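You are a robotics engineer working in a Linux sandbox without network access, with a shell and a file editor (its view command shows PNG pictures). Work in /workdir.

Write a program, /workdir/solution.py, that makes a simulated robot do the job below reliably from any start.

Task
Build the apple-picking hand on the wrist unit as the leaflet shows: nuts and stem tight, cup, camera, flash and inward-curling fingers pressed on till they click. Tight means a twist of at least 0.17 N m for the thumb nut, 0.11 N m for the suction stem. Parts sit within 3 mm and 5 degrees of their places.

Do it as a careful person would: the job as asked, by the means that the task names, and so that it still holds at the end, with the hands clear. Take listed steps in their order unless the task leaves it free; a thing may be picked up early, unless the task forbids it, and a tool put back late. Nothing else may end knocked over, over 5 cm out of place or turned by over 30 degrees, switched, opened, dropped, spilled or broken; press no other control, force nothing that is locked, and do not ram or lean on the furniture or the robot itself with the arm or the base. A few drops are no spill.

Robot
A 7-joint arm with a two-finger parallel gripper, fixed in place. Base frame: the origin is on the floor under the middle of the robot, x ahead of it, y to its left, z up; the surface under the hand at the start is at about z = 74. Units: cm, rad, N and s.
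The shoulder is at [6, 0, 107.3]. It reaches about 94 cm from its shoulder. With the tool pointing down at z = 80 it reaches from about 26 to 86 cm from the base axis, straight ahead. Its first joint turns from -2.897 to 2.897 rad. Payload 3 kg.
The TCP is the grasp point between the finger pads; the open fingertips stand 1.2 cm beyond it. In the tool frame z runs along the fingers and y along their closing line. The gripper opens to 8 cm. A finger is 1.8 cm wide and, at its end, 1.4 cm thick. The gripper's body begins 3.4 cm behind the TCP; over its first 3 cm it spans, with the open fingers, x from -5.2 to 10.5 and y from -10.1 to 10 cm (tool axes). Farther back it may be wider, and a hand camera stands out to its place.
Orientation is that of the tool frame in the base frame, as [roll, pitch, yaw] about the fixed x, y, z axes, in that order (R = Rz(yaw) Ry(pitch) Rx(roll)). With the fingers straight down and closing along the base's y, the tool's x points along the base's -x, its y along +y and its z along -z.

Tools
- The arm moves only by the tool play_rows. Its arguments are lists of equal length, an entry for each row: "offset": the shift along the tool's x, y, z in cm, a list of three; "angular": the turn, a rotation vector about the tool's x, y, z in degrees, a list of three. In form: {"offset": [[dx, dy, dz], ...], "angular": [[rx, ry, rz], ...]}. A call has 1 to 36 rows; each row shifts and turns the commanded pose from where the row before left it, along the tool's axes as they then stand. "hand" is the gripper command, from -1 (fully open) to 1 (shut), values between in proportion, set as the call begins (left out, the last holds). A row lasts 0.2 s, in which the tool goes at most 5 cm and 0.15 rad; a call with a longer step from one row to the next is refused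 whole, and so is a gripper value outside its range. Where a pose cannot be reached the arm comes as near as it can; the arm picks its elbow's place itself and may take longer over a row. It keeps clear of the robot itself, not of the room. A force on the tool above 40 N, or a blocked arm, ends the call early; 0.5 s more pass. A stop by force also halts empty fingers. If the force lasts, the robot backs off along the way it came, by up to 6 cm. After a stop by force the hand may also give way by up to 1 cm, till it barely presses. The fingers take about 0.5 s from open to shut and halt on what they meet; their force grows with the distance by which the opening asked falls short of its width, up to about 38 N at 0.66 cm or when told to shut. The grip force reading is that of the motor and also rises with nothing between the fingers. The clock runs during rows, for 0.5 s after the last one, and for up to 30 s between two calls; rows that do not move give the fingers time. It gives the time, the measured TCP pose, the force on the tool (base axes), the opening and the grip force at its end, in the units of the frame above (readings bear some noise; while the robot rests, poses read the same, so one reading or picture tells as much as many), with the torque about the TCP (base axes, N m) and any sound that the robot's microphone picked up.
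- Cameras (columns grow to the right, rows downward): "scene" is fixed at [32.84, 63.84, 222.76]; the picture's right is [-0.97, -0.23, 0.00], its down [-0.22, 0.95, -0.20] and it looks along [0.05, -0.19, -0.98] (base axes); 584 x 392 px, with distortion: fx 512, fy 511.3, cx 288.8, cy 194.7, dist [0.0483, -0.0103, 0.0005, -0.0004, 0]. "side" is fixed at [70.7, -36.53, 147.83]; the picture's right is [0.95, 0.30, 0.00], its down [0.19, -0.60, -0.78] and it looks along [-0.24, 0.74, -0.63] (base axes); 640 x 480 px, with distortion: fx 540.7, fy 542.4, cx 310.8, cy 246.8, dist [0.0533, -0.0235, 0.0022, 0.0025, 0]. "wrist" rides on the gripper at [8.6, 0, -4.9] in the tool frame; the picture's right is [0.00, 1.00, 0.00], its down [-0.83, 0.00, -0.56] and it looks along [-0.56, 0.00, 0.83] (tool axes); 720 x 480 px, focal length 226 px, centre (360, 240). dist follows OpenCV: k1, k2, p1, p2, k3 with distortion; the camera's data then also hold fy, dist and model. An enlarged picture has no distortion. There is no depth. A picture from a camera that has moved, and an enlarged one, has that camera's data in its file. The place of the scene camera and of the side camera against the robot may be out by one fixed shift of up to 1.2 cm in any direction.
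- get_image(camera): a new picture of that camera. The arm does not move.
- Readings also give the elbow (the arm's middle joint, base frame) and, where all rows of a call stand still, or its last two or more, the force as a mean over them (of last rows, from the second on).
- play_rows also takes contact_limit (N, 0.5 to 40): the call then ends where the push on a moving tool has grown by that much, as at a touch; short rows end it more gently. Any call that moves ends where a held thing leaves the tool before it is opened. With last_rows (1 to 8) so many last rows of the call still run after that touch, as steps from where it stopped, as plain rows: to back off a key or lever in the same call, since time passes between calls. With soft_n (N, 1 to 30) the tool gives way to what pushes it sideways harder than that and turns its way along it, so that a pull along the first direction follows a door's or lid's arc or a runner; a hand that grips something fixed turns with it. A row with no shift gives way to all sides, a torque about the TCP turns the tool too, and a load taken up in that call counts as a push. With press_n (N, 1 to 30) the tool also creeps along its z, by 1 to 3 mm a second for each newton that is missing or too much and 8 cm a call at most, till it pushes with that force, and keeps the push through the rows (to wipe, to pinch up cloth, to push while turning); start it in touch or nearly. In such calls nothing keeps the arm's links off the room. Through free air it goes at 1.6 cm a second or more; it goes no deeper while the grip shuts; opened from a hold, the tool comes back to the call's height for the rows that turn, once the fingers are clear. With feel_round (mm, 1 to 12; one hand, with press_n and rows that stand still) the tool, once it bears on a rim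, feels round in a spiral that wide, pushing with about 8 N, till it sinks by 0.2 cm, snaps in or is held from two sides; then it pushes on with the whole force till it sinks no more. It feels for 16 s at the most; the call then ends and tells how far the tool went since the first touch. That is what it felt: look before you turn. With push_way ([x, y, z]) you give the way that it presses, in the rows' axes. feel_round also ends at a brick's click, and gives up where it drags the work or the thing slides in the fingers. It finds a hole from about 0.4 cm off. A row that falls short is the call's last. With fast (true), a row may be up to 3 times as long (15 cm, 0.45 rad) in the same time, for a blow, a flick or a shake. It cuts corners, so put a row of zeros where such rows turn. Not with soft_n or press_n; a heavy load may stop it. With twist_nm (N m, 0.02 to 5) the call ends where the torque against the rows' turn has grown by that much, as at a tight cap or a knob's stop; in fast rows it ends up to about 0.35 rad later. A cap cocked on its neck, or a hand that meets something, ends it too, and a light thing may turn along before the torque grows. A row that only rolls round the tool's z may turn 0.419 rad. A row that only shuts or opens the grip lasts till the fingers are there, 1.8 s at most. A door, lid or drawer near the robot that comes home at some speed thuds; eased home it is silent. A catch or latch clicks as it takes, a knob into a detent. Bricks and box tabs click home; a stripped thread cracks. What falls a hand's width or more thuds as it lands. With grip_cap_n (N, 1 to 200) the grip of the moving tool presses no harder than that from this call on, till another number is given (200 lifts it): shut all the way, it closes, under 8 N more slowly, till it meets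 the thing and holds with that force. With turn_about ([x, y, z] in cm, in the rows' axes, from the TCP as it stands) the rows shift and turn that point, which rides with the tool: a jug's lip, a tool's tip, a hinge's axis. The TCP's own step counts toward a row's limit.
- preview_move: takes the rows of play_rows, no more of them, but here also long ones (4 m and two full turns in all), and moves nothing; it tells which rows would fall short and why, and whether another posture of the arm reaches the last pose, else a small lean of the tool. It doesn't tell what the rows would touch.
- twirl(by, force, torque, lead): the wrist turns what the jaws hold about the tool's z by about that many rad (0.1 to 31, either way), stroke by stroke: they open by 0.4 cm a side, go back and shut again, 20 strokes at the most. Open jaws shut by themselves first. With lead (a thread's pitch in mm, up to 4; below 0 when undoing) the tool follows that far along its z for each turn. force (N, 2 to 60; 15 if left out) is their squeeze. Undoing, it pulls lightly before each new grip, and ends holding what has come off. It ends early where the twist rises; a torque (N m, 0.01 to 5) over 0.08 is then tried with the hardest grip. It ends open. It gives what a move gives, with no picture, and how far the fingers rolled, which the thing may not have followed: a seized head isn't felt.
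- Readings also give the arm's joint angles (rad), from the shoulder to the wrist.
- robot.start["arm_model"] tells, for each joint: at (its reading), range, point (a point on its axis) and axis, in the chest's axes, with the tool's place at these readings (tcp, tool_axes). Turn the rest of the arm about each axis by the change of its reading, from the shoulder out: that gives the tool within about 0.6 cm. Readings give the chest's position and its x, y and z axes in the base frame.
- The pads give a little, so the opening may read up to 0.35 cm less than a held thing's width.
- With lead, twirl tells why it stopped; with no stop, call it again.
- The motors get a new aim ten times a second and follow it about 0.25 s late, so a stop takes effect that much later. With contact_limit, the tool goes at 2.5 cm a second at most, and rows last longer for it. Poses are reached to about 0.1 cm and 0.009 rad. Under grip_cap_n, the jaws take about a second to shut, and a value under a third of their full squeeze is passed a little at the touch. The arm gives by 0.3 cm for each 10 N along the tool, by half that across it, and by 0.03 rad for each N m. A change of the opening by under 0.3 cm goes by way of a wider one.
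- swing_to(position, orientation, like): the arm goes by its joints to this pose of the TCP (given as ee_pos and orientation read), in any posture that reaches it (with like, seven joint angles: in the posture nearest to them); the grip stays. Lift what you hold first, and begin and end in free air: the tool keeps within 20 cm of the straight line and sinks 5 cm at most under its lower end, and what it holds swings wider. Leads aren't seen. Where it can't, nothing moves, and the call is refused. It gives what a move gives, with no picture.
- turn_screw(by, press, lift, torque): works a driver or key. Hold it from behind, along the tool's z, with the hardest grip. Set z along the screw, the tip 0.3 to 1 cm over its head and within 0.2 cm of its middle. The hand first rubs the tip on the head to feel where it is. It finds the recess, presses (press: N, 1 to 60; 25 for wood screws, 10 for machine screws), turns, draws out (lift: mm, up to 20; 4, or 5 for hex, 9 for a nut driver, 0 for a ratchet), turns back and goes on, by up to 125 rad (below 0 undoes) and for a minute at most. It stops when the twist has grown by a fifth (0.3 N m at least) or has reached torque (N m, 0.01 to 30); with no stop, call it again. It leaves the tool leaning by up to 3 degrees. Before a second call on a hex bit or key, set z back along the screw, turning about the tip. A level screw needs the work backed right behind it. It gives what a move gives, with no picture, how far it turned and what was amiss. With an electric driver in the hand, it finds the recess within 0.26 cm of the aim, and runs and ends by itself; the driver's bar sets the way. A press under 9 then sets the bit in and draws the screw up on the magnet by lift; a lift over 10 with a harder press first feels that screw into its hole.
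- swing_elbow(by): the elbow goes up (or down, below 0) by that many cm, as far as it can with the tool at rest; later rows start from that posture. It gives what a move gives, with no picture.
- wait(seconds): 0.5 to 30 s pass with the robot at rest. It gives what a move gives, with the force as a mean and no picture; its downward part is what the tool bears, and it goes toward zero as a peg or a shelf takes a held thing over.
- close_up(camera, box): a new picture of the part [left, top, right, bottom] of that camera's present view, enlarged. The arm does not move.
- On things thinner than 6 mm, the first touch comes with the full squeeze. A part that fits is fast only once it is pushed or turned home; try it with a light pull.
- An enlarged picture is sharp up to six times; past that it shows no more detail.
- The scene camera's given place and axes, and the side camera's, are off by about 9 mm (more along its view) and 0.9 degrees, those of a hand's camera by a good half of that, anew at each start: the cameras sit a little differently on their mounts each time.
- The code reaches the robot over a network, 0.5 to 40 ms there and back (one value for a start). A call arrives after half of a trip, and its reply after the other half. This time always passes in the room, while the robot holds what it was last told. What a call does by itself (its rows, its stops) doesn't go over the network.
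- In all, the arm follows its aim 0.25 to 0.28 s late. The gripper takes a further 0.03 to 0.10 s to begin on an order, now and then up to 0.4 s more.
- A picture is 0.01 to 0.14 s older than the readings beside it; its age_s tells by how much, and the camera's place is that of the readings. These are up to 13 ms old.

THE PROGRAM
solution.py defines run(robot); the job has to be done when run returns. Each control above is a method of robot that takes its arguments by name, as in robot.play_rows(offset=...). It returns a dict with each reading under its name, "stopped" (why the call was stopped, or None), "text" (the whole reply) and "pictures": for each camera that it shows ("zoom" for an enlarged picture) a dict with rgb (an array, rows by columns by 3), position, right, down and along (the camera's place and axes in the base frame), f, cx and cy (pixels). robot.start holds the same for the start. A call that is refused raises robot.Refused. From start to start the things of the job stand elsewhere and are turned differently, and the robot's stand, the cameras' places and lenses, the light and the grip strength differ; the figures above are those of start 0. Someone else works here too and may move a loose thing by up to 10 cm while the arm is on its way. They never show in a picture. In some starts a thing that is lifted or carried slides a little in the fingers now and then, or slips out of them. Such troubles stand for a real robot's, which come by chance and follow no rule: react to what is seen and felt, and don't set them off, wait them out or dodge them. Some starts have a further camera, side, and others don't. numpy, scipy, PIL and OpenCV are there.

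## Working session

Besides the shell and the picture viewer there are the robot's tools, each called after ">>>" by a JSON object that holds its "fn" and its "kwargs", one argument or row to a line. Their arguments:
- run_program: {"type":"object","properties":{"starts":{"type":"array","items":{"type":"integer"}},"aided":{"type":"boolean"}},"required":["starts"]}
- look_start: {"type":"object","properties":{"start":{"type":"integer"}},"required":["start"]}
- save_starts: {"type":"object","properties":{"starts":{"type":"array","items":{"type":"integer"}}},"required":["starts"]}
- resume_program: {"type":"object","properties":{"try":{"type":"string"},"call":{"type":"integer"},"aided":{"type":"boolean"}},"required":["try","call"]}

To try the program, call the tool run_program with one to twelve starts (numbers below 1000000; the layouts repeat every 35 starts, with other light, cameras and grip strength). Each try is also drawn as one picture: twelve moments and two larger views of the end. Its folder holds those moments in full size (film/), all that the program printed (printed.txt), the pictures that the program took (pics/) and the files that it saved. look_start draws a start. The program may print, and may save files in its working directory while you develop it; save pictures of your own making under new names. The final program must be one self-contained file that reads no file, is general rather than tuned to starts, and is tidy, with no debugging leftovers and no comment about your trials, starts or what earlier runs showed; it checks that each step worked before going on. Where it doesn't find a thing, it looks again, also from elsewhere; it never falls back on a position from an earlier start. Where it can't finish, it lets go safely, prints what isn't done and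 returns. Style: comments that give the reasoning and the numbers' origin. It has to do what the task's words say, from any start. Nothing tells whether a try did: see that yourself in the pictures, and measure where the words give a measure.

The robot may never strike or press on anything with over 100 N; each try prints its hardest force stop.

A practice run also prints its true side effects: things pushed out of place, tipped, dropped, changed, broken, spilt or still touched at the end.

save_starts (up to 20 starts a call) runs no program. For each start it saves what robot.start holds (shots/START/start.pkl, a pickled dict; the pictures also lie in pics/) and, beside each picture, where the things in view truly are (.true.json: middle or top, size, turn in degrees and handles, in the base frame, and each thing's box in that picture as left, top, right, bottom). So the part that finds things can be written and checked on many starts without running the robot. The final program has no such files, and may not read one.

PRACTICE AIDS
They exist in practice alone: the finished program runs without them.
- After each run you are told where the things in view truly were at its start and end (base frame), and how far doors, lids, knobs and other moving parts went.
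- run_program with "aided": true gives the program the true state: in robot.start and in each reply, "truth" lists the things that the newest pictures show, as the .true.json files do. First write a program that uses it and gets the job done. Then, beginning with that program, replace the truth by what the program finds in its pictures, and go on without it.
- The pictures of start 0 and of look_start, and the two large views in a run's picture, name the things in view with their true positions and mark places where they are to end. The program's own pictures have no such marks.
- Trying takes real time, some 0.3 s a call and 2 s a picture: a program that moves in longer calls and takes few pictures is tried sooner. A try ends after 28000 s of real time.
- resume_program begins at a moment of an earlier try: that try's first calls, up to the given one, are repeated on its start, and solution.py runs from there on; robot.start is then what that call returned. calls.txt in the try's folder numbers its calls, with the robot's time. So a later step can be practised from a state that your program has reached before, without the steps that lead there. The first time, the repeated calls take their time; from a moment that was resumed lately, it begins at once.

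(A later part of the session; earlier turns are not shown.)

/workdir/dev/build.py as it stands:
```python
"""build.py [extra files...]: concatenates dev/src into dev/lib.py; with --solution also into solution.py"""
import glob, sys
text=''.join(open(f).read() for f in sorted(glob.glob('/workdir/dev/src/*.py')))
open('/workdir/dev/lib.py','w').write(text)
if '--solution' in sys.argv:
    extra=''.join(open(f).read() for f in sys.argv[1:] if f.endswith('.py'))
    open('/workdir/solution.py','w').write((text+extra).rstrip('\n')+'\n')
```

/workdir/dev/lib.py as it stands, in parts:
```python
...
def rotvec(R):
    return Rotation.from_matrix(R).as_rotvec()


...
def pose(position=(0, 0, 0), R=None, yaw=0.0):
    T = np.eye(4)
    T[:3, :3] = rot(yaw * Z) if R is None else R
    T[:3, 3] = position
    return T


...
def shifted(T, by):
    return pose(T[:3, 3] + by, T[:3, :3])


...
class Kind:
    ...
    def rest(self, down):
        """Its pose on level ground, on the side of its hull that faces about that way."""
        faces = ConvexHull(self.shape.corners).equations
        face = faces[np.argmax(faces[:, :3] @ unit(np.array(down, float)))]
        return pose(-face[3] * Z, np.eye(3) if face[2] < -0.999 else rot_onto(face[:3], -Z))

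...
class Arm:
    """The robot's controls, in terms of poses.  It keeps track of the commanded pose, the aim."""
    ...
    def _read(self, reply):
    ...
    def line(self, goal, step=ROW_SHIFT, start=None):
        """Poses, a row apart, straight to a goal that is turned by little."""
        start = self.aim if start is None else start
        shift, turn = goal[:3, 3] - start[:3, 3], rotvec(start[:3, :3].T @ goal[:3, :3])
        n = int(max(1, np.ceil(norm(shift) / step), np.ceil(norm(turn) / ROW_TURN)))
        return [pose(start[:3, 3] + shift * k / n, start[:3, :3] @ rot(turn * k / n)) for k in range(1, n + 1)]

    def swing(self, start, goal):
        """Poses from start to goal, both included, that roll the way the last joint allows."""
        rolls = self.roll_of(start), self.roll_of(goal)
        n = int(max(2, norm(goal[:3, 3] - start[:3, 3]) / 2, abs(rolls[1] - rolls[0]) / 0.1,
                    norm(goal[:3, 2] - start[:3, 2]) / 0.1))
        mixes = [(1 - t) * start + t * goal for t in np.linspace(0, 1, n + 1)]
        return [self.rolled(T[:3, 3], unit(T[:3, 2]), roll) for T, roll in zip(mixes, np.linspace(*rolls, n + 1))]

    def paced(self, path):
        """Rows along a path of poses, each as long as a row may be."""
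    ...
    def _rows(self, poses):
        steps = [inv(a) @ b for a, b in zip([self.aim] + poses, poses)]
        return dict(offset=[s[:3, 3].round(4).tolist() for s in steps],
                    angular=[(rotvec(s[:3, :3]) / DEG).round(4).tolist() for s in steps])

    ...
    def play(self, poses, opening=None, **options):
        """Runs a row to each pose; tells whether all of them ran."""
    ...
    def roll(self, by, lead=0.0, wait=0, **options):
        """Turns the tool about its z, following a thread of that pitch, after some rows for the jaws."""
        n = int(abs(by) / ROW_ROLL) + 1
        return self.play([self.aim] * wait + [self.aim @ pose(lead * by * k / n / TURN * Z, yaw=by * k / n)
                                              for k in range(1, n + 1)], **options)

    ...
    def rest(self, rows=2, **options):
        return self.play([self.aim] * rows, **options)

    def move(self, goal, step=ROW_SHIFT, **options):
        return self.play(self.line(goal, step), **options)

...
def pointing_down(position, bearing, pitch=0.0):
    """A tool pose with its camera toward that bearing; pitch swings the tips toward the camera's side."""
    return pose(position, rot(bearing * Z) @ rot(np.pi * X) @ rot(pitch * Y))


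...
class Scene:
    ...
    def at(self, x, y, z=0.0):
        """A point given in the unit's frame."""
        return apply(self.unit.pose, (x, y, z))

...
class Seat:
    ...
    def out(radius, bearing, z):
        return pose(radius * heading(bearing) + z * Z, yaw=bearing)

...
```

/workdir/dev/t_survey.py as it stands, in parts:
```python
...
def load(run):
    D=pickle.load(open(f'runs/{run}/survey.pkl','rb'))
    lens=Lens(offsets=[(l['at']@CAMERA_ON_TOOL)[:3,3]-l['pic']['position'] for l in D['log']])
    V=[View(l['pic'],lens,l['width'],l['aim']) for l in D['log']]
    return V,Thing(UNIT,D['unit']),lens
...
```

>>> {"fn": "run_program", "kwargs": {
  "starts": [0]
}}

```text
start 0: the program ran to its end; ended at 1356 s after 813 calls; force stops 0; side effects: none; picture: runs/010_start0/film.png
truly, at the start (base frame, cm): drive gear middle [26.1, 38.5, 74.8], turned 39.0 degrees; knuckle block middle [28.6, 31.1, 75.9], turned 41.0 degrees; knuckle block middle [37.2, 57.7, 75.9], turned -95.0 degrees; knuckle block middle [20.4, 46.1, 75.9], turned -158.0 degrees; three-armed cover middle [27.4, 67.7, 75.1], turned -146.0 degrees; thumb nut middle [32.8, 50.7, 75.2], turned -135.0 degrees; thumb nut middle [85.8, 22.4, 75.2], turned -144.0 degrees; thumb nut middle [44.7, 25.0, 75.2], turned 26.0 degrees; suction stem middle [53.0, 51.3, 75.6], turned -21.0 degrees; suction cup middle [11.0, 70.5, 75.4], turned -45.0 degrees; fruit camera middle [26.6, 48.6, 75.6], turned 4.0 degrees; flash head middle [53.2, 35.5, 75.6], turned 58.0 degrees; curved finger middle [46.9, 30.1, 79.4], turned -153.0 degrees; curved finger middle [73.0, 13.1, 79.4], turned 80.0 degrees; curved finger middle [58.9, 50.1, 79.4], turned -46.0 degrees
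truly, at the end (base frame, cm): drive gear middle [44.5, 44.6, 80.6], turned 61.0 degrees; knuckle block middle [40.9, 45.6, 81.7], turned 165.0 degrees; knuckle block middle [47.3, 47.3, 81.7], turned 45.0 degrees; knuckle block middle [45.4, 41.0, 81.7], turned -75.0 degrees; three-armed cover middle [44.3, 45.8, 82.5], turned -165.0 degrees; thumb nut middle [49.2, 43.3, 83.3], turned -56.0 degrees; thumb nut middle [41.2, 41.2, 83.3], turned -48.0 degrees; thumb nut middle [43.3, 49.2, 83.3], turned 80.0 degrees; suction stem middle [44.5, 44.5, 85.3], turned -69.0 degrees; suction cup middle [44.5, 44.5, 87.4], turned -92.0 degrees; fruit camera middle [37.7, 51.4, 80.3], turned 135.0 degrees; flash head middle [51.4, 37.7, 80.2], turned 89.0 degrees; curved finger middle [47.8, 47.8, 87.6], turned 45.0 degrees; curved finger middle [45.6, 40.3, 87.6], turned -75.0 degrees; curved finger middle [40.1, 45.8, 87.6], turned 165.0 degrees
The hand is built.
robot 1356 s, real 1690 s, cpu 156 s, 813 calls, 93 pictures
```

View /workdir/runs/010_start0/film.png

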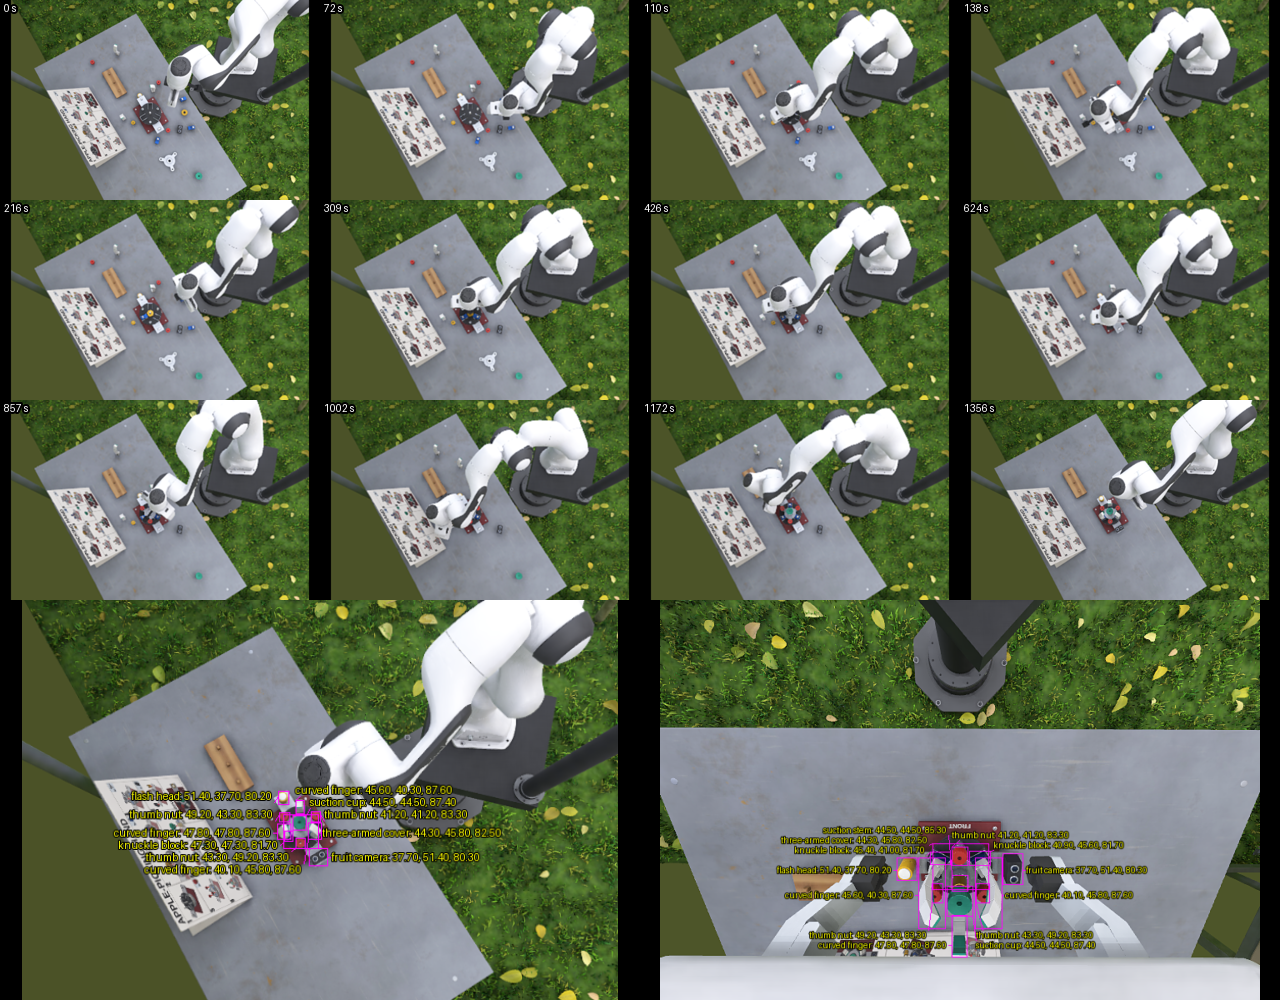

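```bash
cd /workdir && ls runs/010_start0 && grep -v '     \. ' runs/010_start0/log.txt | grep -v -E '\] (approach|grip|carry|attempt|lower True)  ?\(' | cut -c1-230
```

```text
calls.txt
dev.pkl
film
film.png
log.txt
pics
printed.txt
solution.py
[26 33/151] discover least 0.58  board [27.52  8.5   0.  ] y-179.9 t0.0 0.72; mb nut [-12.65  -3.92   0.  ] y45.0 t0.0 0.88; on cup [-42.06  -5.31   0.  ] y45.0 t0.0 0.85; mb nut [44.83 13.51  0.  ] y45.0 t0.0 0.84; n stem [ 1.19 
[26 33/154] discover least 0.47 mb nut [ 13.97 -13.7    0.  ] y45.0 t0.0 0.85 (3s)
[26 33/154] survey unit [44.56 44.57 73.99] -44.99 mount [ 0.08  0.09 -0.78] [-6.6   1.22 -4.14] missing [] (102s)
[26 33/156] next_plan == drive gear from [ -8.86 -17.29   0.  ] y45.0 t0.0 grasp [0. 0. 2.] lean 0/0 cost 1.3+1.7+0.9 open 5.3 laden 1 to [-0.   0.   6.2] y120.0 t0.0 (1s)
[28 67/180] forget_moved [] 0.89/1.0 0.78/1.0 0.77/1.0 0.76/1.0 0.69/1.0 (0s)
[30 71/185] refit drive gear True [-0.   -0.01  0.  ] 0.0 0.72/1.0
[44 86/205] hold drive gear foot [ 0.07 -0.01 -0.07] turn [ 0.    6.2  -0.74] 0.67/1.0
[48 90/213] hold drive gear foot [ 0.05 -0.03 -0.02] turn [ 1.94 -0.04 -0.24] 0.66/1.0
[48 90/213] carry REPLAN drive gear from [ 0.11 -0.13 12.29] y-180.0 t2.1 grasp [-0.14  0.01  1.93] lean -1/6 cost 0.0+0.0+2.1 open 0.0 laden 0 to [-0.   0.   6.2] y180.0 t0.0 (1s)
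[65 114/248] measure drive gear h=0.08 [ 0.07 -0.04  5.88] y177.7 t0.0 d=[ 0.02 -0.07  0.08] 0.69/0.9 0.48/0.8 0.25/0.9 (0s)
[65 114/248] next_plan == knuckle block from [-14.49   4.08   0.  ] y-50.1 t0.0 grasp [0.8 0.  2.7] lean 0/0 cost 0.8+0.1+0.3 open 3.5 laden 1 to [-0.   3.8  5.8] y90.0 t0.0 (0s)
[68 118/254] forget_moved [] 0.84/1.0 0.79/0.9 0.80/1.0 0.79/1.0 0.82/1.0 (0s)
[70 122/258] refit knuckle block True [0.02 0.02 0.  ] 0.4 0.78/0.9
[80 138/277] hold knuckle block foot [ 0.07  0.02 -0.14] turn [-0.51 -2.    0.06] 0.79/1.0
[91 167/301] lower False (0s)
[97 174/308] hold knuckle block foot [-0.09 -0.03 -0.02] turn [ 0.49 -1.84  0.39] 0.81/1.0
[114 209/338] measure knuckle block h=0.2 [0.05 3.94 6.  ] y91.2 t0.0 d=[0.13 0.06 0.2 ] 0.89/0.9 0.80/0.9 0.44/1.0 (0s)
[114 209/339] next_plan == knuckle block from [ -1.81 -20.81   0.  ] y87.0 t0.0 grasp [0.8 0.  2.7] lean 0/0 cost 0.8+2.1+0.1 open 3.5 laden 1 to [-3.29 -1.9   5.8 ] y-150.0 t0.0 (0s)
[117 216/344] forget_moved [] 0.76/1.0 0.76/1.0 0.71/1.0 0.77/0.9 0.88/1.0 (0s)
[119 220/347] refit knuckle block True [0.01 0.01 0.  ] 0.6 0.75/1.0
[137 242/364] hold knuckle block foot [-0.05  0.01 -0.04] turn [-0.14 -2.33 -0.06] 0.79/1.0
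[148 255/378] measure knuckle block h=0.09 [-3.26 -1.92  5.89] y-150.2 t0.0 d=[ 0.01 -0.04  0.09] 0.71/0.9 0.72/0.9 0.48/1.0 (0s)
[148 255/379] next_plan == knuckle block from [-18.15 -15.93   0.  ] y-112.4 t0.0 grasp [0.8 0.  2.7] lean 0/0 cost 0.8+1.4+0.1 open 3.5 laden 1 to [ 3.29 -1.9   5.8 ] y-30.0 t0.0 (0s)
[151 261/385] forget_moved [] 0.84/1.0 0.80/1.0 0.78/1.0 (0s)
[153 264/388] refit knuckle block True [ 0.04 -0.02  0.  ] 0.5 0.83/1.0
[167 282/411] hold knuckle block foot [ 0.13  0.04 -0.12] turn [-0.26 -3.29 -1.41] 0.82/1.0
[179 312/454] lower False (0s)
[185 319/466] hold knuckle block foot [-0.02 -0.07  0.1 ] turn [0.62 2.42 1.43] 0.78/1.0
[200 351/508] measure knuckle block h=0.18 [ 3.23 -1.85  5.98] y-30.3 t0.0 d=[-0.    0.08  0.18] 0.84/1.0 0.84/1.0 0.50/1.0 (0s)
[200 351/509] next_plan == three-armed cover from [-27.31   4.05   0.  ] y48.9 t0.0 grasp [0.   0.   2.05] lean 0/0 cost 0.2+0.1+0.3 open 4.3 laden 1 to [-0.    0.    7.45] y-90.0 t0.0 (1s)
[203 356/515] forget_moved [] 0.73/0.9 0.77/1.0 0.80/0.8 0.83/1.0 (0s)
[205 360/520] refit three-armed cover True [-0.06 -0.    0.  ] 0.1 0.81/1.0
[222 378/544] hold three-armed cover foot [-0.01  0.    0.  ] turn [-0.42  0.94  0.31] 0.78/0.8
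[233 394/566] measure three-armed cover h=0.09 [-0.01  0.06  7.54] y-89.5 t0.0 d=[0.04 0.05 0.09] 0.82/0.9 0.82/0.9 0.44/0.9 (0s)
[233 394/567] next_plan == thumb nut from [-12.65  -3.92   0.  ] y45.0 t0.0 grasp [0.  0.  2.1] lean 0/0 cost 0.1+0.5+0.1 open 4.0 laden 1 to [4.16 2.4  8.63] y165.0 t0.0 (1s)
[235 398/572] forget_moved [] 0.82/1.0 0.71/1.0 (0s)
[237 402/576] refit thumb nut True [ 0.   -0.03  0.  ] 0.0 0.83/1.0
[253 421/599] hold thumb nut foot [ 0.37 -0.1  -0.25] turn [ 1.28  3.29 -1.11] 0.74/1.0
[257 424/605] hold thumb nut foot [-0.1   0.06  0.1 ] turn [-2.78 -0.83 -1.99] 0.73/1.0
[257 424/605] carry REPLAN thumb nut from [ 4.09  2.3  10.88] y167.6 t3.0 grasp [0.27 0.05 1.87] lean -1/4 cost 0.0+0.0+0.3 open 0.0 laden 0 to [4.16 2.4  8.63] y165.0 t0.0 (1s)
[274 443/633] measure thumb nut h=0.74 [4.25 2.36 8.77] y165.7 t0.0 d=[ 0.04 -0.1   0.74] 0.42/0.9 0.80/1.0 0.80/1.0 (0s)
[329 595/795] turn_down True (0s)
[330 595/797] measure thumb nut h=0.1 [4.22 2.31 8.13] y162.3 t0.0 d=[-0.01 -0.11  0.1 ] 0.80/1.0 0.80/1.0 0.23/1.0 (0s)
[330 595/798] next_plan == thumb nut from [ 13.97 -13.7    0.  ] y45.0 t0.0 grasp [0.  0.  2.7] lean 0/0 cost 0.6+2.6+0.0 open 4.0 laden 1 to [-4.16  2.4   8.63] y150.0 t0.0 (1s)
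[332 598/801] forget_moved [] 0.73/0.2 0.71/0.7 0.87/1.0 (0s)
[334 602/805] refit thumb nut True [-0.03 -0.03  0.  ] 0.0 0.81/1.0
[347 617/821] hold thumb nut foot [ 0.13 -0.   -0.06] turn [-0.92  2.98  0.61] 0.75/1.0
[362 634/840] measure thumb nut h=0.69 [-4.1   2.34  8.72] y149.7 t0.0 d=[-0.   -0.08  0.69] 0.38/0.9 0.83/1.0 0.82/1.0 (0s)
[414 744/962] turn_down True (0s)
[415 744/964] measure thumb nut h=0.08 [-4.14  2.31  8.11] y148.1 t0.0 d=[-0.05 -0.07  0.08] 0.83/1.0 0.83/1.0 0.15/1.0 (0s)
[415 744/965] next_plan == thumb nut from [44.83 13.51  0.  ] y45.0 t0.0 grasp [-0.16  0.    2.38] lean 15/15 cost 0.2+2.7+1.7 open 4.0 laden 1 to [-0.   -4.8   8.63] y-150.0 t0.0 (1s)
[417 748/969] forget_moved [] 0.83/1.0 0.00/0.0 (0s)
[419 752/973] refit thumb nut True [-0.01 -0.06  0.  ] 0.0 0.80/1.0
[433 770/997] hold thumb nut foot [ 0.31 -0.08 -0.29] turn [ 2.62  0.11 -0.4 ] 0.78/1.0
[437 774/1003] hold thumb nut foot [ 0.13  0.12 -0.07] turn [-3.24  0.77  1.25] 0.76/1.0
[437 774/1003] carry REPLAN thumb nut from [ 0.17 -4.85 11.05] y-150.4 t3.3 grasp [ 0.21 -0.01  2.18] lean -1/15 cost 0.0+0.0+1.8 open 0.0 laden 0 to [-0.   -4.8   8.63] y-150.0 t0.0 (1s)
[449 791/1026] lower False (0s)
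[455 796/1035] hold thumb nut foot [-0.03 -0.13  0.05] turn [ 1.56  0.84 -1.05] 0.80/1.0
[472 818/1063] measure thumb nut h=0.67 [ 0.05 -4.77  8.7 ] y-149.0 t0.0 d=[ 0.06 -0.02  0.67] 0.31/0.9 0.80/1.0 0.33/1.0 (0s)
[539 941/1217] turn_down True (0s)
[540 941/1219] measure thumb nut h=0.16 [-0.03 -4.95  8.19] y-149.8 t0.0 d=[-0.13 -0.08  0.16] 0.83/1.0 0.83/1.0 0.28/1.0 (0s)
[540 941/1224] next_plan == PARK curved finger from [ 6.21 14.09  0.  ] y-1.3 t0.0 grasp [0.2 0.  9.4] lean 0/0 cost 0.0+0.3+0.0 open 3.4 laden 1 to [28.29 -9.91  0.  ] y105.0 t0.0 (5s)
[542 948/1230] forget_moved [] 0.69/1.0 0.70/0.5 0.72/1.0 (0s)
[544 949/1232] refit curved finger True [ 0.01 -0.02  0.  ] 1.0 0.80/1.0
[562 973/1258] hold curved finger foot [-0.03  0.07 -0.08] turn [-0.34 -0.87  0.18] 0.85/1.0
[570 983/1269] refit curved finger True [ 0.11 -0.    0.  ] 0.2 0.83/1.0
[570 983/1269] park None (0s)
[570 983/1270] next_plan == suction stem from [ 1.19 10.74  0.  ] y45.0 t0.0 grasp [-0.23  0.    2.07] lean 15/15 cost 0.3+1.7+1.7 open 4.0 laden 1 to [-0.    0.   10.25] y165.0 t0.0 (1s)
[572 989/1275] forget_moved [] 0.71/1.0 0.66/0.9 (0s)
[574 993/1279] refit suction stem True [-0.12 -0.01  0.  ] 0.0 0.89/1.0
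[589 1009/1298] hold suction stem foot [ 0.11 -0.03 -0.08] turn [ 0.2  -0.06  0.72] 0.89/1.0
[599 1020/1309] measure suction stem h=0.49 [ 0.05 -0.03 10.14] y165.3 t0.0 d=[ 0.01 -0.06  0.49] 0.91/1.0 0.91/1.0 0.34/1.0 (0s)
[632 1088/1356] turn_down True (0s)
[633 1088/1358] measure suction stem h=0.14 [-0.01 -0.06  9.79] y161.8 t0.0 d=[-0.05 -0.03  0.14] 0.85/1.0 0.85/1.0 0.35/1.0 (0s)
[633 1088/1358] next_plan == suction cup from [-42.06  -5.31   0.  ] y45.0 t0.0 grasp [0.  0.  2.4] lean 0/0 cost 0.1+0.0+0.0 open 5.2 laden 1 to [-0.    0.   11.84] y135.0 t0.0 (0s)
[635 1094/1362] forget_moved [] 0.81/1.0 (0s)
[637 1097/1365] refit suction cup True [-0.03 -0.01  0.  ] 0.0 0.90/1.0
[655 1116/1383] hold suction cup foot [ 0.06 -0.01 -0.11] turn [ 0.43 -0.28 -1.04] 0.86/1.0
[662 1126/1393] press True (0s)
[666 1130/1399] measure suction cup h=0.1 [ 0.02 -0.04 11.94] y134.3 t0.0 d=[-0.02 -0.04  0.1 ] 0.90/1.0 0.90/1.0 0.19/1.0 (0s)
[666 1130/1407] next_plan == flash head from [12.51 -0.33  0.  ] y45.0 t0.0 grasp [0.3  0.   2.52] lean 30/30 cost 0.2+3.7+2.4 open 4.4 laden 2 to [9.7 0.  4.6] y45.0 t0.0 (9s)
[668 1143/1417] forget_moved [] 0.77/0.9 0.72/1.0 0.79/0.1 (0s)
[670 1147/1421] refit flash head True [ 0.02 -0.04  0.  ] 0.0 0.91/0.8
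[687 1167/1442] hold flash head foot [-0.02 -0.    0.06] turn [-0.43 -0.18  0.7 ] 0.92/1.0
[694 1176/1454] press True (0s)
[698 1181/1461] measure flash head h=0.02 [ 9.71 -0.02  4.62] y46.3 t0.0 d=[-0.   -0.02  0.02] 0.95/1.0 0.95/1.0 0.95/1.0 (0s)
[698 1181/1462] next_plan == fruit camera from [-15.59  -9.87   0.  ] y48.9 t0.0 grasp [0. 0. 2.] lean 0/0 cost 0.0+0.9+1.0 open 5.9 laden 1 to [-9.7  0.   4.6] y-0.0 t0.0 (1s)
[701 1189/1470] forget_moved [] 0.86/1.0 (0s)
[703 1192/1474] refit fruit camera True [-0.05 -0.    0.  ] 0.1 0.88/1.0
[717 1215/1509] hold fruit camera foot [0.02 0.01 0.  ] turn [-0.05  0.21  0.3 ] 0.83/1.0
[725 1224/1523] press True (0s)
[729 1229/1529] measure fruit camera h=0.05 [-9.66 -0.01  4.65] y-0.1 t0.0 d=[ 0.02 -0.04  0.05] 0.83/1.0 0.83/1.0 0.32/1.0 (0s)
[729 1229/1529] next_plan == curved finger from [11.91 -8.61  0.  ] y-108.0 t0.0 grasp [0.2 0.  9.4] lean 0/0 cost 0.0+0.5+0.1 open 3.4 laden 1 to [0.03 4.74 8.2 ] y90.0 t0.0 (0s)
[732 1238/1537] forget_moved [] 0.62/1.0 0.69/0.5 (0s)
[734 1239/1539] refit curved finger True [-0.04  0.    0.  ] 0.0 0.78/1.0
[748 1260/1565] hold curved finger foot [-0.04 -0.05 -0.08] turn [ 0.25 -0.98 -0.62] 0.88/1.0
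[753 1268/1576] press True (0s)
[757 1272/1582] measure curved finger h=0.05 [0.   4.65 8.25] y89.5 t0.0 d=[-0.08 -0.04  0.05] 0.77/0.8 0.70/0.9 0.41/0.9 (0s)
[757 1272/1583] next_plan == curved finger from [28.37 -9.84  0.  ] y105.2 t0.0 grasp [0.2 0.  9.4] lean 0/0 cost 0.0+0.0+0.1 open 3.4 laden 1 to [-3.95 -2.32  8.2 ] y-150.0 t0.0 (0s)
[759 1276/1586] forget_moved [] 0.76/1.0 0.74/1.0 (0s)
[761 1276/1589] refit curved finger True [ 0.   -0.01  0.  ] 0.2 0.83/1.0
[772 1293/1613] hold curved finger foot [-0.   -0.05 -0.05] turn [ 0.23 -0.26  0.12] 0.84/1.0
[777 1301/1625] press True (0s)
[781 1306/1632] measure curved finger h=-0.18 [-4.2  -2.37  8.02] y-151.6 t0.0 d=[-0.21  0.14 -0.18] 0.80/0.8 0.68/0.8 0.43/0.9 (0s)
[781 1306/1633] next_plan == curved finger from [42.38 -2.1   0.  ] y125.0 t0.0 grasp [0.2 0.  9.4] lean 15/15 cost 0.0+1.8+1.5 open 3.4 laden 1 to [ 3.92 -2.25  8.2 ] y-30.0 t0.0 (0s)
[783 1314/1640] forget_moved [] 0.67/1.0 (0s)
[785 1315/1642] refit curved finger True [ 0.02 -0.04  0.  ] 0.2 0.83/1.0
[801 1338/1669] hold curved finger foot [-0.05 -0.06 -0.13] turn [ 0.28 -0.71 -0.09] 0.90/1.0
[807 1347/1681] press True (0s)
[811 1352/1687] measure curved finger h=0.13 [ 3.85 -2.26  8.33] y-29.8 t0.0 d=[-0.06  0.05  0.13] 0.88/1.0 0.88/1.0 0.66/1.0 (0s)
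[813 1356/1690] finish None (0s)
```

```bash
cd /workdir && L=runs/010_start0/log.txt; sel(){ awk -v a=$1 -v b=$2 '{n=substr($1,2)+0; if(n>=a&&n<=b) print}' $L | cut -c1-200 | sed 's/the force on the tool changed by as much as was asked/contact/; s/  */ /g'; echo; }; sel 80 114; sel 274 330
```

```text
[80 138/277] hold knuckle block foot [ 0.07 0.02 -0.14] turn [-0.51 -2. 0.06] 0.79/1.0
[80 138/277] carry (0s)
[81 138/278] . play_ offs=1 cont=5 -> [-0.02 4.41 10.27] y90.0 t2.5 F [ 0.5 -0.5 0.1] Tz 0.01 w 1.94 q7 -2.93 
[82 139/281] . play_ offs=14 cont=4 -> [0.04 4.49 8.65] y90.0 t2.5 F [-0.1 0.2 0.9] Tz 0.04 w 1.94 q7 -2.93 STOP stopped in row 13: contact; the co
[83 142/281] . play_ offs=1 -> [0.04 4.49 8.65] y90.0 t2.5 F [-0.1 0.1 -1.1] Tz -0.05 w 1.94 q7 -2.93 
[84 143/282] . play_ offs=3 cont=8 -> [0.04 4.49 8.64] y90.0 t2.3 F [-0.2 -0.1 5.4] Tz 0.01 w 1.94 q7 -2.93 
[85 144/283] . play_ offs=1 -> [0.08 4.48 8.71] y90.0 t2.5 F [ 0.1 0.6 -0.1] Tz 0.00 w 1.94 q7 -2.93 
[86 145/285] . play_ offs=3 cont=14 -> [0.05 4.51 8.62] y90.1 t2.1 F [-3.5 -2.8 8.5] Tz -0.01 w 1.94 q7 -2.93 
[87 146/285] . play_ offs=1 -> [0.06 4.49 8.65] y90.0 t2.4 F [-1. -0.8 0.1] Tz 0.04 w 1.94 q7 -2.93 
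[88 147/298] . play_ offs=10 pres=8 feel=3 -> [0.01 4.43 8.51] y91.9 t1.5 F [-0.22 -0.47 6.84] Tz -0.04 w 1.94 q7 -2.94 
[89 164/300] . play_ offs=1 -> [-0.01 4.34 8.52] y91.9 t1.7 F [-1. 1.4 5.2] Tz -0.01 w 1.94 q7 -2.94 
[90 165/300] . play_ offs=2 cont=8 -> [-0.01 4.34 8.52] y91.9 t1.7 F [-0.9 0.5 5.8] Tz -0.04 w 1.94 q7 -2.94 
[91 166/301] . play_ offs=1 -> [-0.01 4.32 8.52] y91.9 t1.9 F [1.2 1.3 3.4] Tz -0.02 w 1.94 q7 -2.94 
[91 167/301] lower False (0s)
[92 167/302] . play_ offs=1 -> [-0.01 4.32 8.52] y91.9 t1.9 F [1. 1.4 3.2] Tz 0.01 w 1.94 q7 -2.94 
[93 167/304] . play_ offs=10 -> [ 0.11 4.22 11.21] y92.0 t1.5 F [ 0.2 -0.1 -0.5] Tz 0.00 w 1.94 q7 -2.95 
[94 170/305] . play_ offs=2 -> [ 0.13 4.25 15.27] y92.0 t1.5 F [-0.6 -0.1 -0.7] Tz -0.02 w 1.94 q7 -2.97 
[95 171/305] . play_ offs=2 -> [ 0.04 4.45 15.1 ] y90.4 t1.9 F [ 0.4 -0.1 -0.2] Tz 0.02 w 1.94 q7 -2.95 
[96 172/307] . play_ offs=1 cont=5 -> [-0.06 4.45 11.54] y90.1 t2.1 F [0.7 0.1 0.4] Tz 0.01 w 1.94 q7 -2.92 
[97 174/308] hold knuckle block foot [-0.09 -0.03 -0.02] turn [ 0.49 -1.84 0.39] 0.81/1.0
[97 174/308] carry (0s)
[98 174/309] . play_ offs=1 cont=5 -> [-0.09 4.48 10.23] y90.7 t3.7 F [ 0.8 -0.2 -1. ] Tz -0.01 w 1.94 q7 -2.90 
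[99 175/310] . play_ offs=1 -> [ 0.01 4.41 10.21] y90.6 t3.7 F [-1.3 0. -1.2] Tz -0.02 w 1.94 q7 -2.90 
[100 176/311] . play_ offs=1 -> [ 0.01 4.41 10.22] y90.6 t3.7 F [ 1.5 0.4 -0.4] Tz 0.00 w 1.94 q7 -2.90 
[101 177/311] . play_ offs=1 -> [ 0.07 4.51 10.31] y90.6 t3.7 F [0.4 0.2 0.1] Tz -0.02 w 1.94 q7 -2.90 
[102 178/312] . play_ offs=1 -> [-0.01 4.41 10.29] y90.7 t3.7 F [-0.5 -0.4 -0.1] Tz -0.02 w 1.94 q7 -2.90 
[103 178/313] . play_ offs=1 -> [ 0.06 4.51 10.17] y90.6 t3.7 F [ 0.1 -0.3 0.7] Tz -0.06 w 1.94 q7 -2.90 
[104 179/315] . play_ offs=13 cont=4 -> [0.06 4.52 8.6 ] y90.6 t3.7 F [-0.4 0.4 -0.2] Tz -0.03 w 1.94 q7 -2.89 STOP stopped in row 13: contact; the 
[105 182/316] . play_ offs=1 -> [0.06 4.52 8.6 ] y90.6 t3.7 F [0.4 0.8 0.8] Tz 0.01 w 1.94 q7 -2.89 
[106 183/316] . play_ offs=3 cont=8 -> [0.05 4.54 8.58] y90.6 t3.5 F [-1.2 -0.5 6.8] Tz -0.01 w 1.94 q7 -2.89 
[107 184/318] . play_ offs=1 -> [0.05 4.53 8.6 ] y90.6 t3.6 F [-0.6 -0.8 0.7] Tz -0.01 w 1.94 q7 -2.89 
[108 185/319] . play_ offs=3 cont=14 -> [0.05 4.54 8.58] y90.6 t3.5 F [-0.9 -2.1 4.5] Tz 0.04 w 1.94 q7 -2.89 
[109 186/319] . play_ offs=1 -> [0.05 4.53 8.6 ] y90.6 t3.6 F [-0.3 0.6 0.3] Tz -0.02 w 1.94 q7 -2.89 
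[110 187/333] . play_ offs=10 pres=8 feel=3 -> [0.03 4.53 8.5 ] y92.3 t2.7 F [ 0.24 -0.34 7.16] Tz -0.24 w 1.94 q7 -2.91 
[110 204/333] lower True (0s)
[111 204/334] . play_ offs=1 -> [0.05 4.54 8.51] y91.6 t2.7 F [-6.9 7.2 3.7] Tz -0.21 w 1.94 q7 -2.90 
[112 205/336] . play_ offs=4 hand=0.12 -> [0.04 4.53 8.52] y91.6 t2.7 F [-0.25 0.05 0.05] Tz 0.01 w 3.51 q7 -2.90 
[113 207/337] . play_ offs=1 cont=5 -> [ 0.54 4.31 12.3 ] y91.6 t2.5 F [ 0.2 -0.3 -0.3] Tz -0.01 w 3.51 q7 -2.92 
[114 209/338] measure knuckle block h=0.2 [0.05 3.94 6. ] y91.2 t0.0 d=[0.13 0.06 0.2 ] 0.89/0.9 0.80/0.9 0.44/1.0 (0s)
[114 209/338] attempt (2s)
[114 209/339] next_plan == knuckle block from [ -1.81 -20.81 0. ] y87.0 t0.0 grasp [0.8 0. 2.7] lean 0/0 cost 0.8+2.1+0.1 open 3.5 laden 1 to [-3.29 -1.9 5.8 ] y-150.0 t0.0 (0s)

[274 443/633] measure thumb nut h=0.74 [4.25 2.36 8.77] y165.7 t0.0 d=[ 0.04 -0.1 0.74] 0.42/0.9 0.80/1.0 0.80/1.0 (0s)
[275 443/636] . play_ offs=16 hand=0.19 -> [ 4.26 2.12 13.64] y99.1 t0.6 F [-0.5 -0.4 0.3] Tz -0.03 w 3.24 q7 -3.09 
[276 447/637] . play_ offs=1 cont=5 -> [ 4.19 2.46 13.68] y99.0 t0.6 F [ 0.2 0.1 -0.4] Tz -0.01 w 3.24 q7 -3.08 
[277 448/638] . play_ offs=1 -> [ 4.15 2.36 13.68] y98.9 t0.0 F [-0.8 -0.1 0. ] Tz 0.00 w 3.24 q7 -3.08 
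[278 449/639] . play_ offs=1 -> [ 4.03 2.4 13.56] y99.0 t0.1 F [-0.4 0.7 -0.1] Tz 0.02 w 3.24 q7 -3.07 
[279 450/640] . play_ offs=1 -> [ 4.18 2.43 13.67] y99.0 t0.1 F [0.6 0.1 0.4] Tz -0.05 w 3.24 q7 -3.08 
[280 450/640] . play_ offs=1 -> [ 4.19 2.43 13.67] y99.0 t0.1 F [-1. -0.4 0.8] Tz -0.03 w 3.24 q7 -3.08 
[281 451/641] . play_ offs=1 -> [ 4.18 2.4 13.56] y99.0 t0.1 F [1.2 0.5 0.2] Tz -0.01 w 3.24 q7 -3.08 
[282 452/642] . play_ offs=1 cont=5 -> [ 4.08 2.49 11.71] y99.0 t0.6 F [-0.2 0.1 0.3] Tz -0.02 w 3.24 q7 -3.06 
[283 453/643] . play_ offs=1 -> [ 4.22 2.4 11.73] y99.0 t0.6 F [0.2 0.5 1.2] Tz 0.02 w 3.24 q7 -3.07 
[284 454/644] . play_ offs=1 -> [ 4.21 2.41 11.74] y99.0 t0.6 F [ 0.7 -0.5 0.7] Tz 0.00 w 3.24 q7 -3.07 
[285 455/644] . play_ offs=1 -> [ 4.05 2.36 11.62] y99.0 t0.6 F [-0.6 0. 0.2] Tz -0.05 w 3.24 q7 -3.06 
[286 456/645] . play_ offs=1 -> [ 4.21 2.4 11.73] y98.9 t0.6 F [-0.3 -0.6 0.8] Tz -0.01 w 3.24 q7 -3.07 
[287 456/646] . play_ offs=1 -> [ 4.11 2.48 11.72] y99.0 t0.6 F [ 0. 0.1 -0.1] Tz -0.02 w 3.24 q7 -3.06 
[288 457/648] . play_ offs=5 grip=8 hand=1.0 -> [ 4.14 2.48 11.72] y98.9 t0.6 F [ 0.74 -0.29 -0.05] Tz 0.01 w 2.43 q7 -3.06 
[289 459/654] . play_ offs=13 twis=0.06 -> [ 4.16 2.4 11.57] y172.5 t0.6 F [-1.4 -1.7 0.3] Tz -0.01 w 2.37 q7 1.47 
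[290 463/657] . play_ offs=15 hand=0.19 -> [ 4.19 2.43 11.55] y97.7 t0.6 F [-0.2 1. 0.1] Tz 0.00 w 3.29 q7 -3.04 
[291 467/658] . play_ offs=1 -> [ 4.17 2.43 11.53] y97.4 t0.7 F [0.8 0.7 0. ] Tz -0.03 w 3.29 q7 -3.03 
[292 468/661] . play_ offs=5 grip=8 hand=1.0 -> [ 4.17 2.43 11.54] y97.4 t0.7 F [-0.11 -0.02 -0.02] Tz 0.01 w 2.36 q7 -3.03 
[293 470/665] . play_ offs=13 twis=0.06 -> [ 4.16 2.38 11.46] y172.7 t0.5 F [-2.8 -4. 1.8] Tz -0.01 w 2.37 q7 1.47 
[294 473/668] . play_ offs=15 hand=0.19 -> [ 4.11 2.45 11.4 ] y98.4 t0.7 F [ 0.6 -1.1 0.3] Tz 0.00 w 3.27 q7 -3.04 
[295 477/669] . play_ offs=1 -> [ 4.11 2.45 11.4 ] y97.9 t0.6 F [-0.2 -0.3 0.3] Tz -0.03 w 3.27 q7 -3.03 
[296 478/670] . play_ offs=1 -> [ 4.16 2.31 11.44] y98.4 t0.7 F [ 0. -0.9 0.4] Tz 0.05 w 3.27 q7 -3.04 
[297 479/670] . play_ offs=1 -> [ 4.21 2.42 11.33] y98.4 t0.8 F [ 0.1 -0.5 -0.4] Tz -0.04 w 3.27 q7 -3.04 
[298 479/671] . play_ offs=1 -> [ 4.21 2.41 11.41] y98.4 t0.7 F [-0.4 0. 0.8] Tz 0.03 w 3.27 q7 -3.04 
[299 480/671] . play_ offs=1 -> [ 4.06 2.36 11.41] y98.4 t0.7 F [ 0.5 -0.1 -0.1] Tz -0.03 w 3.27 q7 -3.04 
[300 481/673] . play_ offs=5 grip=8 hand=1.0 -> [ 4.16 2.4 11.43] y98.3 t0.8 F [ 0.47 -1.95 0.21] Tz 0.07 w 2.37 q7 -3.04 
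[301 483/677] . play_ offs=13 twis=0.06 -> [ 4.19 2.38 11.36] y173.4 t0.4 F [ 0.7 0.5 -0.1] Tz -0.03 w 2.36 q7 1.46 
[302 486/679] . play_ offs=15 hand=0.19 -> [ 4.16 2.38 11.34] y98.7 t0.4 F [ 0.2 0.1 -0.1] Tz -0.02 w 3.28 q7 -3.05 
[303 490/680] . play_ offs=5 grip=8 hand=1.0 -> [ 4.17 2.44 11.36] y97.9 t0.4 F [ 1.28 0.57 -0.24] Tz 0.04 w 2.40 q7 -3.04 
[304 492/685] . play_ offs=13 twis=0.06 -> [ 4.18 2.36 11.24] y173.4 t0.4 F [ 0.9 -0.1 2.9] Tz 0.02 w 2.37 q7 1.46 
[305 496/688] . play_ offs=15 hand=0.19 -> [ 4.12 2.4 11.22] y97.5 t0.5 F [ 0.4 -0.5 -0.2] Tz -0.03 w 3.25 q7 -3.02 
[306 499/690] . play_ offs=5 grip=8 hand=1.0 -> [ 4.16 2.4 11.2 ] y97.4 t0.4 F [ 0.2 -0.43 0.06] Tz 0.02 w 2.41 q7 -3.02 
[307 502/696] . play_ offs=13 twis=0.06 -> [ 4.16 2.37 11.13] y173.4 t0.4 F [ 0. -1.4 1.4] Tz 0.02 w 2.38 q7 1.46 
[308 505/698] . play_ offs=15 hand=0.19 -> [ 4.13 2.45 11.07] y98.2 t0.4 F [-0.5 -0.1 -0.8] Tz 0.01 w 3.28 q7 -3.02 
[309 508/699] . play_ offs=1 -> [ 4.14 2.43 11.09] y97.9 t0.5 F [-0.3 -0.2 -0.4] Tz 0.04 w 3.28 q7 -3.02 
[310 509/702] . play_ offs=5 grip=8 hand=1.0 -> [ 4.14 2.44 11.09] y98.0 t0.4 F [ 0.01 -0.14 -0.13] Tz 0.03 w 2.40 q7 -3.02 
[311 511/708] . play_ offs=13 twis=0.06 -> [ 4.14 2.36 10.99] y173.9 t0.5 F [5.1 2.2 0.8] Tz 0.01 w 2.38 q7 1.45 
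[312 514/710] . play_ offs=15 hand=0.19 -> [ 4.16 2.45 10.97] y98.4 t0.4 F [0.5 0.2 0.8] Tz 0.02 w 3.27 q7 -3.03 
[313 518/711] . play_ offs=1 -> [ 4.14 2.32 10.94] y97.9 t0.4 F [ 0. -0.3 0.1] Tz -0.02 w 3.27 q7 -3.02 
[314 519/711] . play_ offs=1 -> [ 4.14 2.36 11.06] y98.4 t0.4 F [-0.4 -0.6 -0.1] Tz -0.01 w 3.27 q7 -3.03 
[315 520/712] . play_ offs=1 -> [ 4.19 2.43 10.92] y98.4 t0.4 F [-0.4 0.4 -1.1] Tz -0.01 w 3.27 q7 -3.03 
[316 520/712] . play_ offs=1 -> [ 4.13 2.33 10.9 ] y98.4 t0.4 F [ 0.3 -0.6 -0.6] Tz 0.01 w 3.27 q7 -3.03 
[317 521/713] . play_ offs=1 -> [ 4.19 2.44 11.01] y98.4 t0.4 F [-0.3 0.3 -0.4] Tz -0.02 w 3.27 q7 -3.03 
[318 522/715] . play_ offs=5 grip=8 hand=1.0 -> [ 4.16 2.43 11. ] y98.4 t0.4 F [-0.23 0.1 0.11] Tz 0.00 w 2.38 q7 -3.03 
[319 524/721] . play_ offs=13 twis=0.06 -> [ 4.2 2.37 10.94] y173.7 t0.6 F [-0.6 0.2 2.6] Tz -0.03 w 2.36 q7 1.46 
[320 527/724] . play_ offs=15 hand=0.19 -> [ 4.1 2.36 10.86] y98.7 t0.6 F [ 0.2 0.6 -0.7] Tz 0.01 w 3.28 q7 -3.04 
[321 531/724] . play_ offs=1 -> [ 4.22 2.42 10.85] y98.2 t0.7 F [0.4 0.5 0.4] Tz -0.01 w 3.28 q7 -3.03 
[322 532/725] . play_ offs=1 -> [ 4.21 2.38 10.84] y98.7 t0.3 F [-0.6 -0.1 0.5] Tz 0.02 w 3.28 q7 -3.04 
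[323 533/725] . play_ offs=1 -> [ 4.15 2.45 10.86] y98.7 t0.7 F [ 0.1 -0.2 -0.2] Tz 0.00 w 3.28 q7 -3.04 
[324 533/726] . play_ offs=1 -> [ 4.15 2.43 10.85] y98.7 t0.7 F [-0.1 0.1 0.1] Tz 0.00 w 3.28 q7 -3.04 
[325 534/729] . play_ offs=5 grip=8 hand=1.0 -> [ 4.17 2.44 10.85] y98.7 t0.6 F [ 1.69 0.73 -0.1 ] Tz -0.02 w 2.42 q7 -3.04 
[326 536/732] . play_ offs=13 twis=0.06 -> [ 4.16 2.36 10.79] y-59.3 t0.8 F [-1. -0.5 0.1] Tz 0.03 w 2.44 q7 -0.53 STOP stopped in row 9: the torque grew by the amount asked; the commanded pos
[327 539/733] . play_ offs=3 grip=200 hand=0.19 -> [ 4.16 2.36 10.79] y-59.4 t0.8 F [-0.02 0.28 0.04] Tz 0.03 w 3.19 q7 -0.53 
[328 540/793] . twirl by=6 forc=15 torq=0.23 lead=1.0 -> [ 4.19 2.32 10.81] y-48.9 t0.8 F [ 0.05 -0.04 -0.06] Tz -0.04 w 3.72 q7 -0.67 STOP the twist at the wrist rose to the torque asked for 5.
[329 592/795] . play_ offs=1 cont=5 -> [ 4.31 2.39 14.75] y-48.9 t0.8 F [ 0.5 -0.7 -0.3] Tz -0.02 w 3.72 q7 -0.68 
[329 595/795] turn_down True (0s)
[330 595/797] measure thumb nut h=0.1 [4.22 2.31 8.13] y162.3 t0.0 d=[-0.01 -0.11 0.1 ] 0.80/1.0 0.80/1.0 0.23/1.0 (0s)
[330 595/797] attempt (3s)
[330 595/798] next_plan == thumb nut from [ 13.97 -13.7 0. ] y45.0 t0.0 grasp [0. 0. 2.7] lean 0/0 cost 0.6+2.6+0.0 open 4.0 laden 1 to [-4.16 2.4 8.63] y150.0 t0.0 (1s)
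```

```bash
cd /workdir && grep -m4 twirl runs/010_start0/log.txt | cut -c150-330; cat > dev/x_exp.py <<'EOF'
import pickle
MODEL=%r
def run(robot):
    robot.start=dict(robot.start,arm_model=MODEL); arm=Arm(robot); out=[]
    print(robot.start['text'][-700:])
    arm.rest(5,opening=0.0,grip_cap_n=200); q0=arm.last_joint; a0=arm.at
    for k in range(34):
        arm.roll(0.04 if k<16 else 0.09); t=[arm.reply['wrist_torque'][2]]+[robot.wait(seconds=0.5)['wrist_torque'][2] for _ in range(3)]
        out.append('%%.2f:%%.3f%%s'%%(rotvec(a0[:3,:3].T@arm.at[:3,:3])[2],np.mean(t),''.join(arm.heard)))
        if arm.heard or arm.stopped: break
    print(' '.join(out))
    arm.rest(4,opening=4.0); arm.move(shifted(arm.aim,10*Z)); base=arm.aim; rng=np.random.default_rng(0); rec=[]
    arm._relaxed=lambda: arm.at[:3,3]
    def go(T):
        arm._read(robot.play_rows(**arm._rows([T]))); arm.aim=T; rec.append((T,arm.at,arm.reply['joint angles']))
    for k in range(14):
        d=np.r_[rng.normal(size=2)*(0.3 if k%%2 else 0),1.0]; B=base@pose(yaw=-0.2*k)
        for s in (2.0,1.0,0.5,0.2,0.0): go(shifted(B,s*d))
    pickle.dump(rec,open('rec.pkl','wb'))
EOF
python3 - <<'EOF'
import pickle
m=pickle.load(open('/workdir/runs/010_start0/dev.pkl','rb'))['ck'][0]['model']
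s=open('/workdir/dev/x_exp.py').read()%(m,)
open('/tmp/x_exp.py','w').write(s)
EOF
python3 dev/build.py --solution /tmp/x_exp.py
```

```text
 twist at the wrist rose to the torque asked for 5.952 7
wist at the wrist rose to the torque asked for 0.192 2
ist at the wrist rose to the torque asked for 0.192 2
wist at the wrist rose to the torque asked for 0.017 2
```

>>> {"fn": "resume_program", "kwargs": {
  "try": "010_start0",
  "call": 326
}}

```text
start 0: the program crashed; ended at 684 s after 145 calls; force stops 1, the hardest at 40 N; side effects: none; picture: runs/011_start0/film.png
truly, at the start (base frame, cm): drive gear middle [26.1, 38.5, 74.8], turned 39.0 degrees; knuckle block middle [28.6, 31.1, 75.9], turned 41.0 degrees; knuckle block middle [37.2, 57.7, 75.9], turned -95.0 degrees; knuckle block middle [20.4, 46.1, 75.9], turned -158.0 degrees; three-armed cover middle [27.4, 67.7, 75.1], turned -146.0 degrees; thumb nut middle [32.8, 50.7, 75.2], turned -135.0 degrees; thumb nut middle [85.8, 22.4, 75.2], turned -144.0 degrees; thumb nut middle [44.7, 25.0, 75.2], turned 26.0 degrees; suction stem middle [53.0, 51.3, 75.6], turned -21.0 degrees; suction cup middle [11.0, 70.5, 75.4], turned -45.0 degrees; fruit camera middle [26.6, 48.6, 75.6], turned 4.0 degrees; flash head middle [53.2, 35.5, 75.6], turned 58.0 degrees; curved finger middle [46.9, 30.1, 79.4], turned -153.0 degrees; curved finger middle [73.0, 13.1, 79.4], turned 80.0 degrees; curved finger middle [58.9, 50.1, 79.4], turned -46.0 degrees
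truly, at the end (base frame, cm): drive gear middle [44.5, 44.6, 80.6], turned 59.0 degrees; knuckle block middle [39.7, 45.6, 82.6], turned 164.0 degrees; knuckle block middle [47.1, 47.1, 81.7], turned 44.0 degrees; knuckle block middle [45.5, 40.8, 82.3], turned -76.0 degrees; three-armed cover middle [27.4, 67.7, 75.1], turned -146.0 degrees; thumb nut middle [32.8, 50.7, 75.2], turned -135.0 degrees; thumb nut middle [85.8, 22.4, 75.2], turned -144.0 degrees; thumb nut middle [44.7, 25.0, 75.2], turned 26.0 degrees; suction stem middle [53.0, 51.3, 75.6], turned -21.0 degrees; suction cup middle [11.0, 70.5, 75.4], turned -45.0 degrees; fruit camera middle [26.6, 48.6, 75.6], turned 4.0 degrees; flash head middle [53.2, 35.5, 75.6], turned 58.0 degrees; curved finger middle [46.9, 30.1, 79.4], turned -153.0 degrees; curved finger middle [73.0, 13.1, 79.4], turned 80.0 degrees; curved finger middle [58.9, 50.1, 79.4], turned -46.0 degrees; peg board middle [70.0, 31.1, 75.1], turned -45.0 degrees
time_s: 543.4
ee_pos: [49.03, 42.65, 84.68]
orientation: [3.138, 0.026, 2.273]
contact_force: [0.2, 1.0, 0.1]
wrist_torque: [0.01, 0.0, -0.01]
grip_width: 0.0
finger_force: 7.6
joint angles: [1.283, 0.562, -0.508, 1.995, 0.38, 0.681, 1.408]
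elbow: [16.43, 20.69, 130.11]
joints allow a turn about the tool's z of: [1.047, -5.934]
chest position: [0.01, 0.01, 107.3]
chest axes: [[1.0, 0.0001, 0.0], [-0.0001, 1.0, 0.0], [0.0, 0.0, 1.0]]
stops so far: 1, the hardest at 40 N
0.03:-0.007 0.07:-0.005 0.11:0.007 0.16:0.005 0.20:0.020 0.24:0.008 0.28:0.005 0.32:0.007 0.36:-0.010 0.40:0.015 0.44:0.002 0.48:0.000 0.52:0.000 0.56:-0.005 0.60:0.002 0.64:-0.007 0.73:-0.005 0.82:-0.018 0.91:0.000 1.00:0.013 1.08:0.002 1.16:-0.003 1.16:0.010 1.16:0.013 1.16:-0.010 1.16:0.020 1.16:-0.007 1.16:0.013 1.16:-0.005 1.16:0.015 1.16:-0.018 1.16:-0.005 1.16:-0.010 1.16:0.000
Traceback (most recent call last):
  File "solution.py", line 1890, in run
    for s in (2.0,1.0,0.5,0.2,0.0): go(shifted(B,s*d))
                                    ~~^^^^^^^^^^^^^^^^
  File "solution.py", line 1887, in go
    arm._read(robot.play_rows(**arm._rows([T]))); arm.aim=T; rec.append((T,arm.at,arm.reply['joint angles']))
              ~~~~~~~~~~~~~~~^^^^^^^^^^^^^^^^^^
Refused: row 1 steps farther than a row can; nothing moved
```

```bash
cd /workdir && cat > /tmp/x_exp.py <<'EOF'
import pickle
def run(robot):
    arm=Arm(robot); rng=np.random.default_rng(0); rec=[]
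    base=pointing_down((44.5,44.5,92),-2.3); arm.play(arm.paced(arm.swing(arm.aim,base)))
    def go(T,**k):
        arm._read(robot.play_rows(**arm._rows(arm.line(T,k.pop('step',4.5))),**k)); arm.aim=T; rec.append((T,arm.at,arm.reply['joint angles']))
    for k in range(12):
        d=np.r_[rng.normal(size=2)*(0.3 if k%2 else 0),1.0]; B=base@pose(yaw=-0.25*k+1.5)
        for s in (3.0,1.5,1.0,0.5,0.3,0.1,0.0,0.0): go(shifted(B,s*d),step=4.5 if k<6 or s>2 else 0.15)
    pickle.dump(rec,open('rec.pkl','wb'))
EOF
python3 dev/build.py --solution /tmp/x_exp.py
```

```text
(no output)
```

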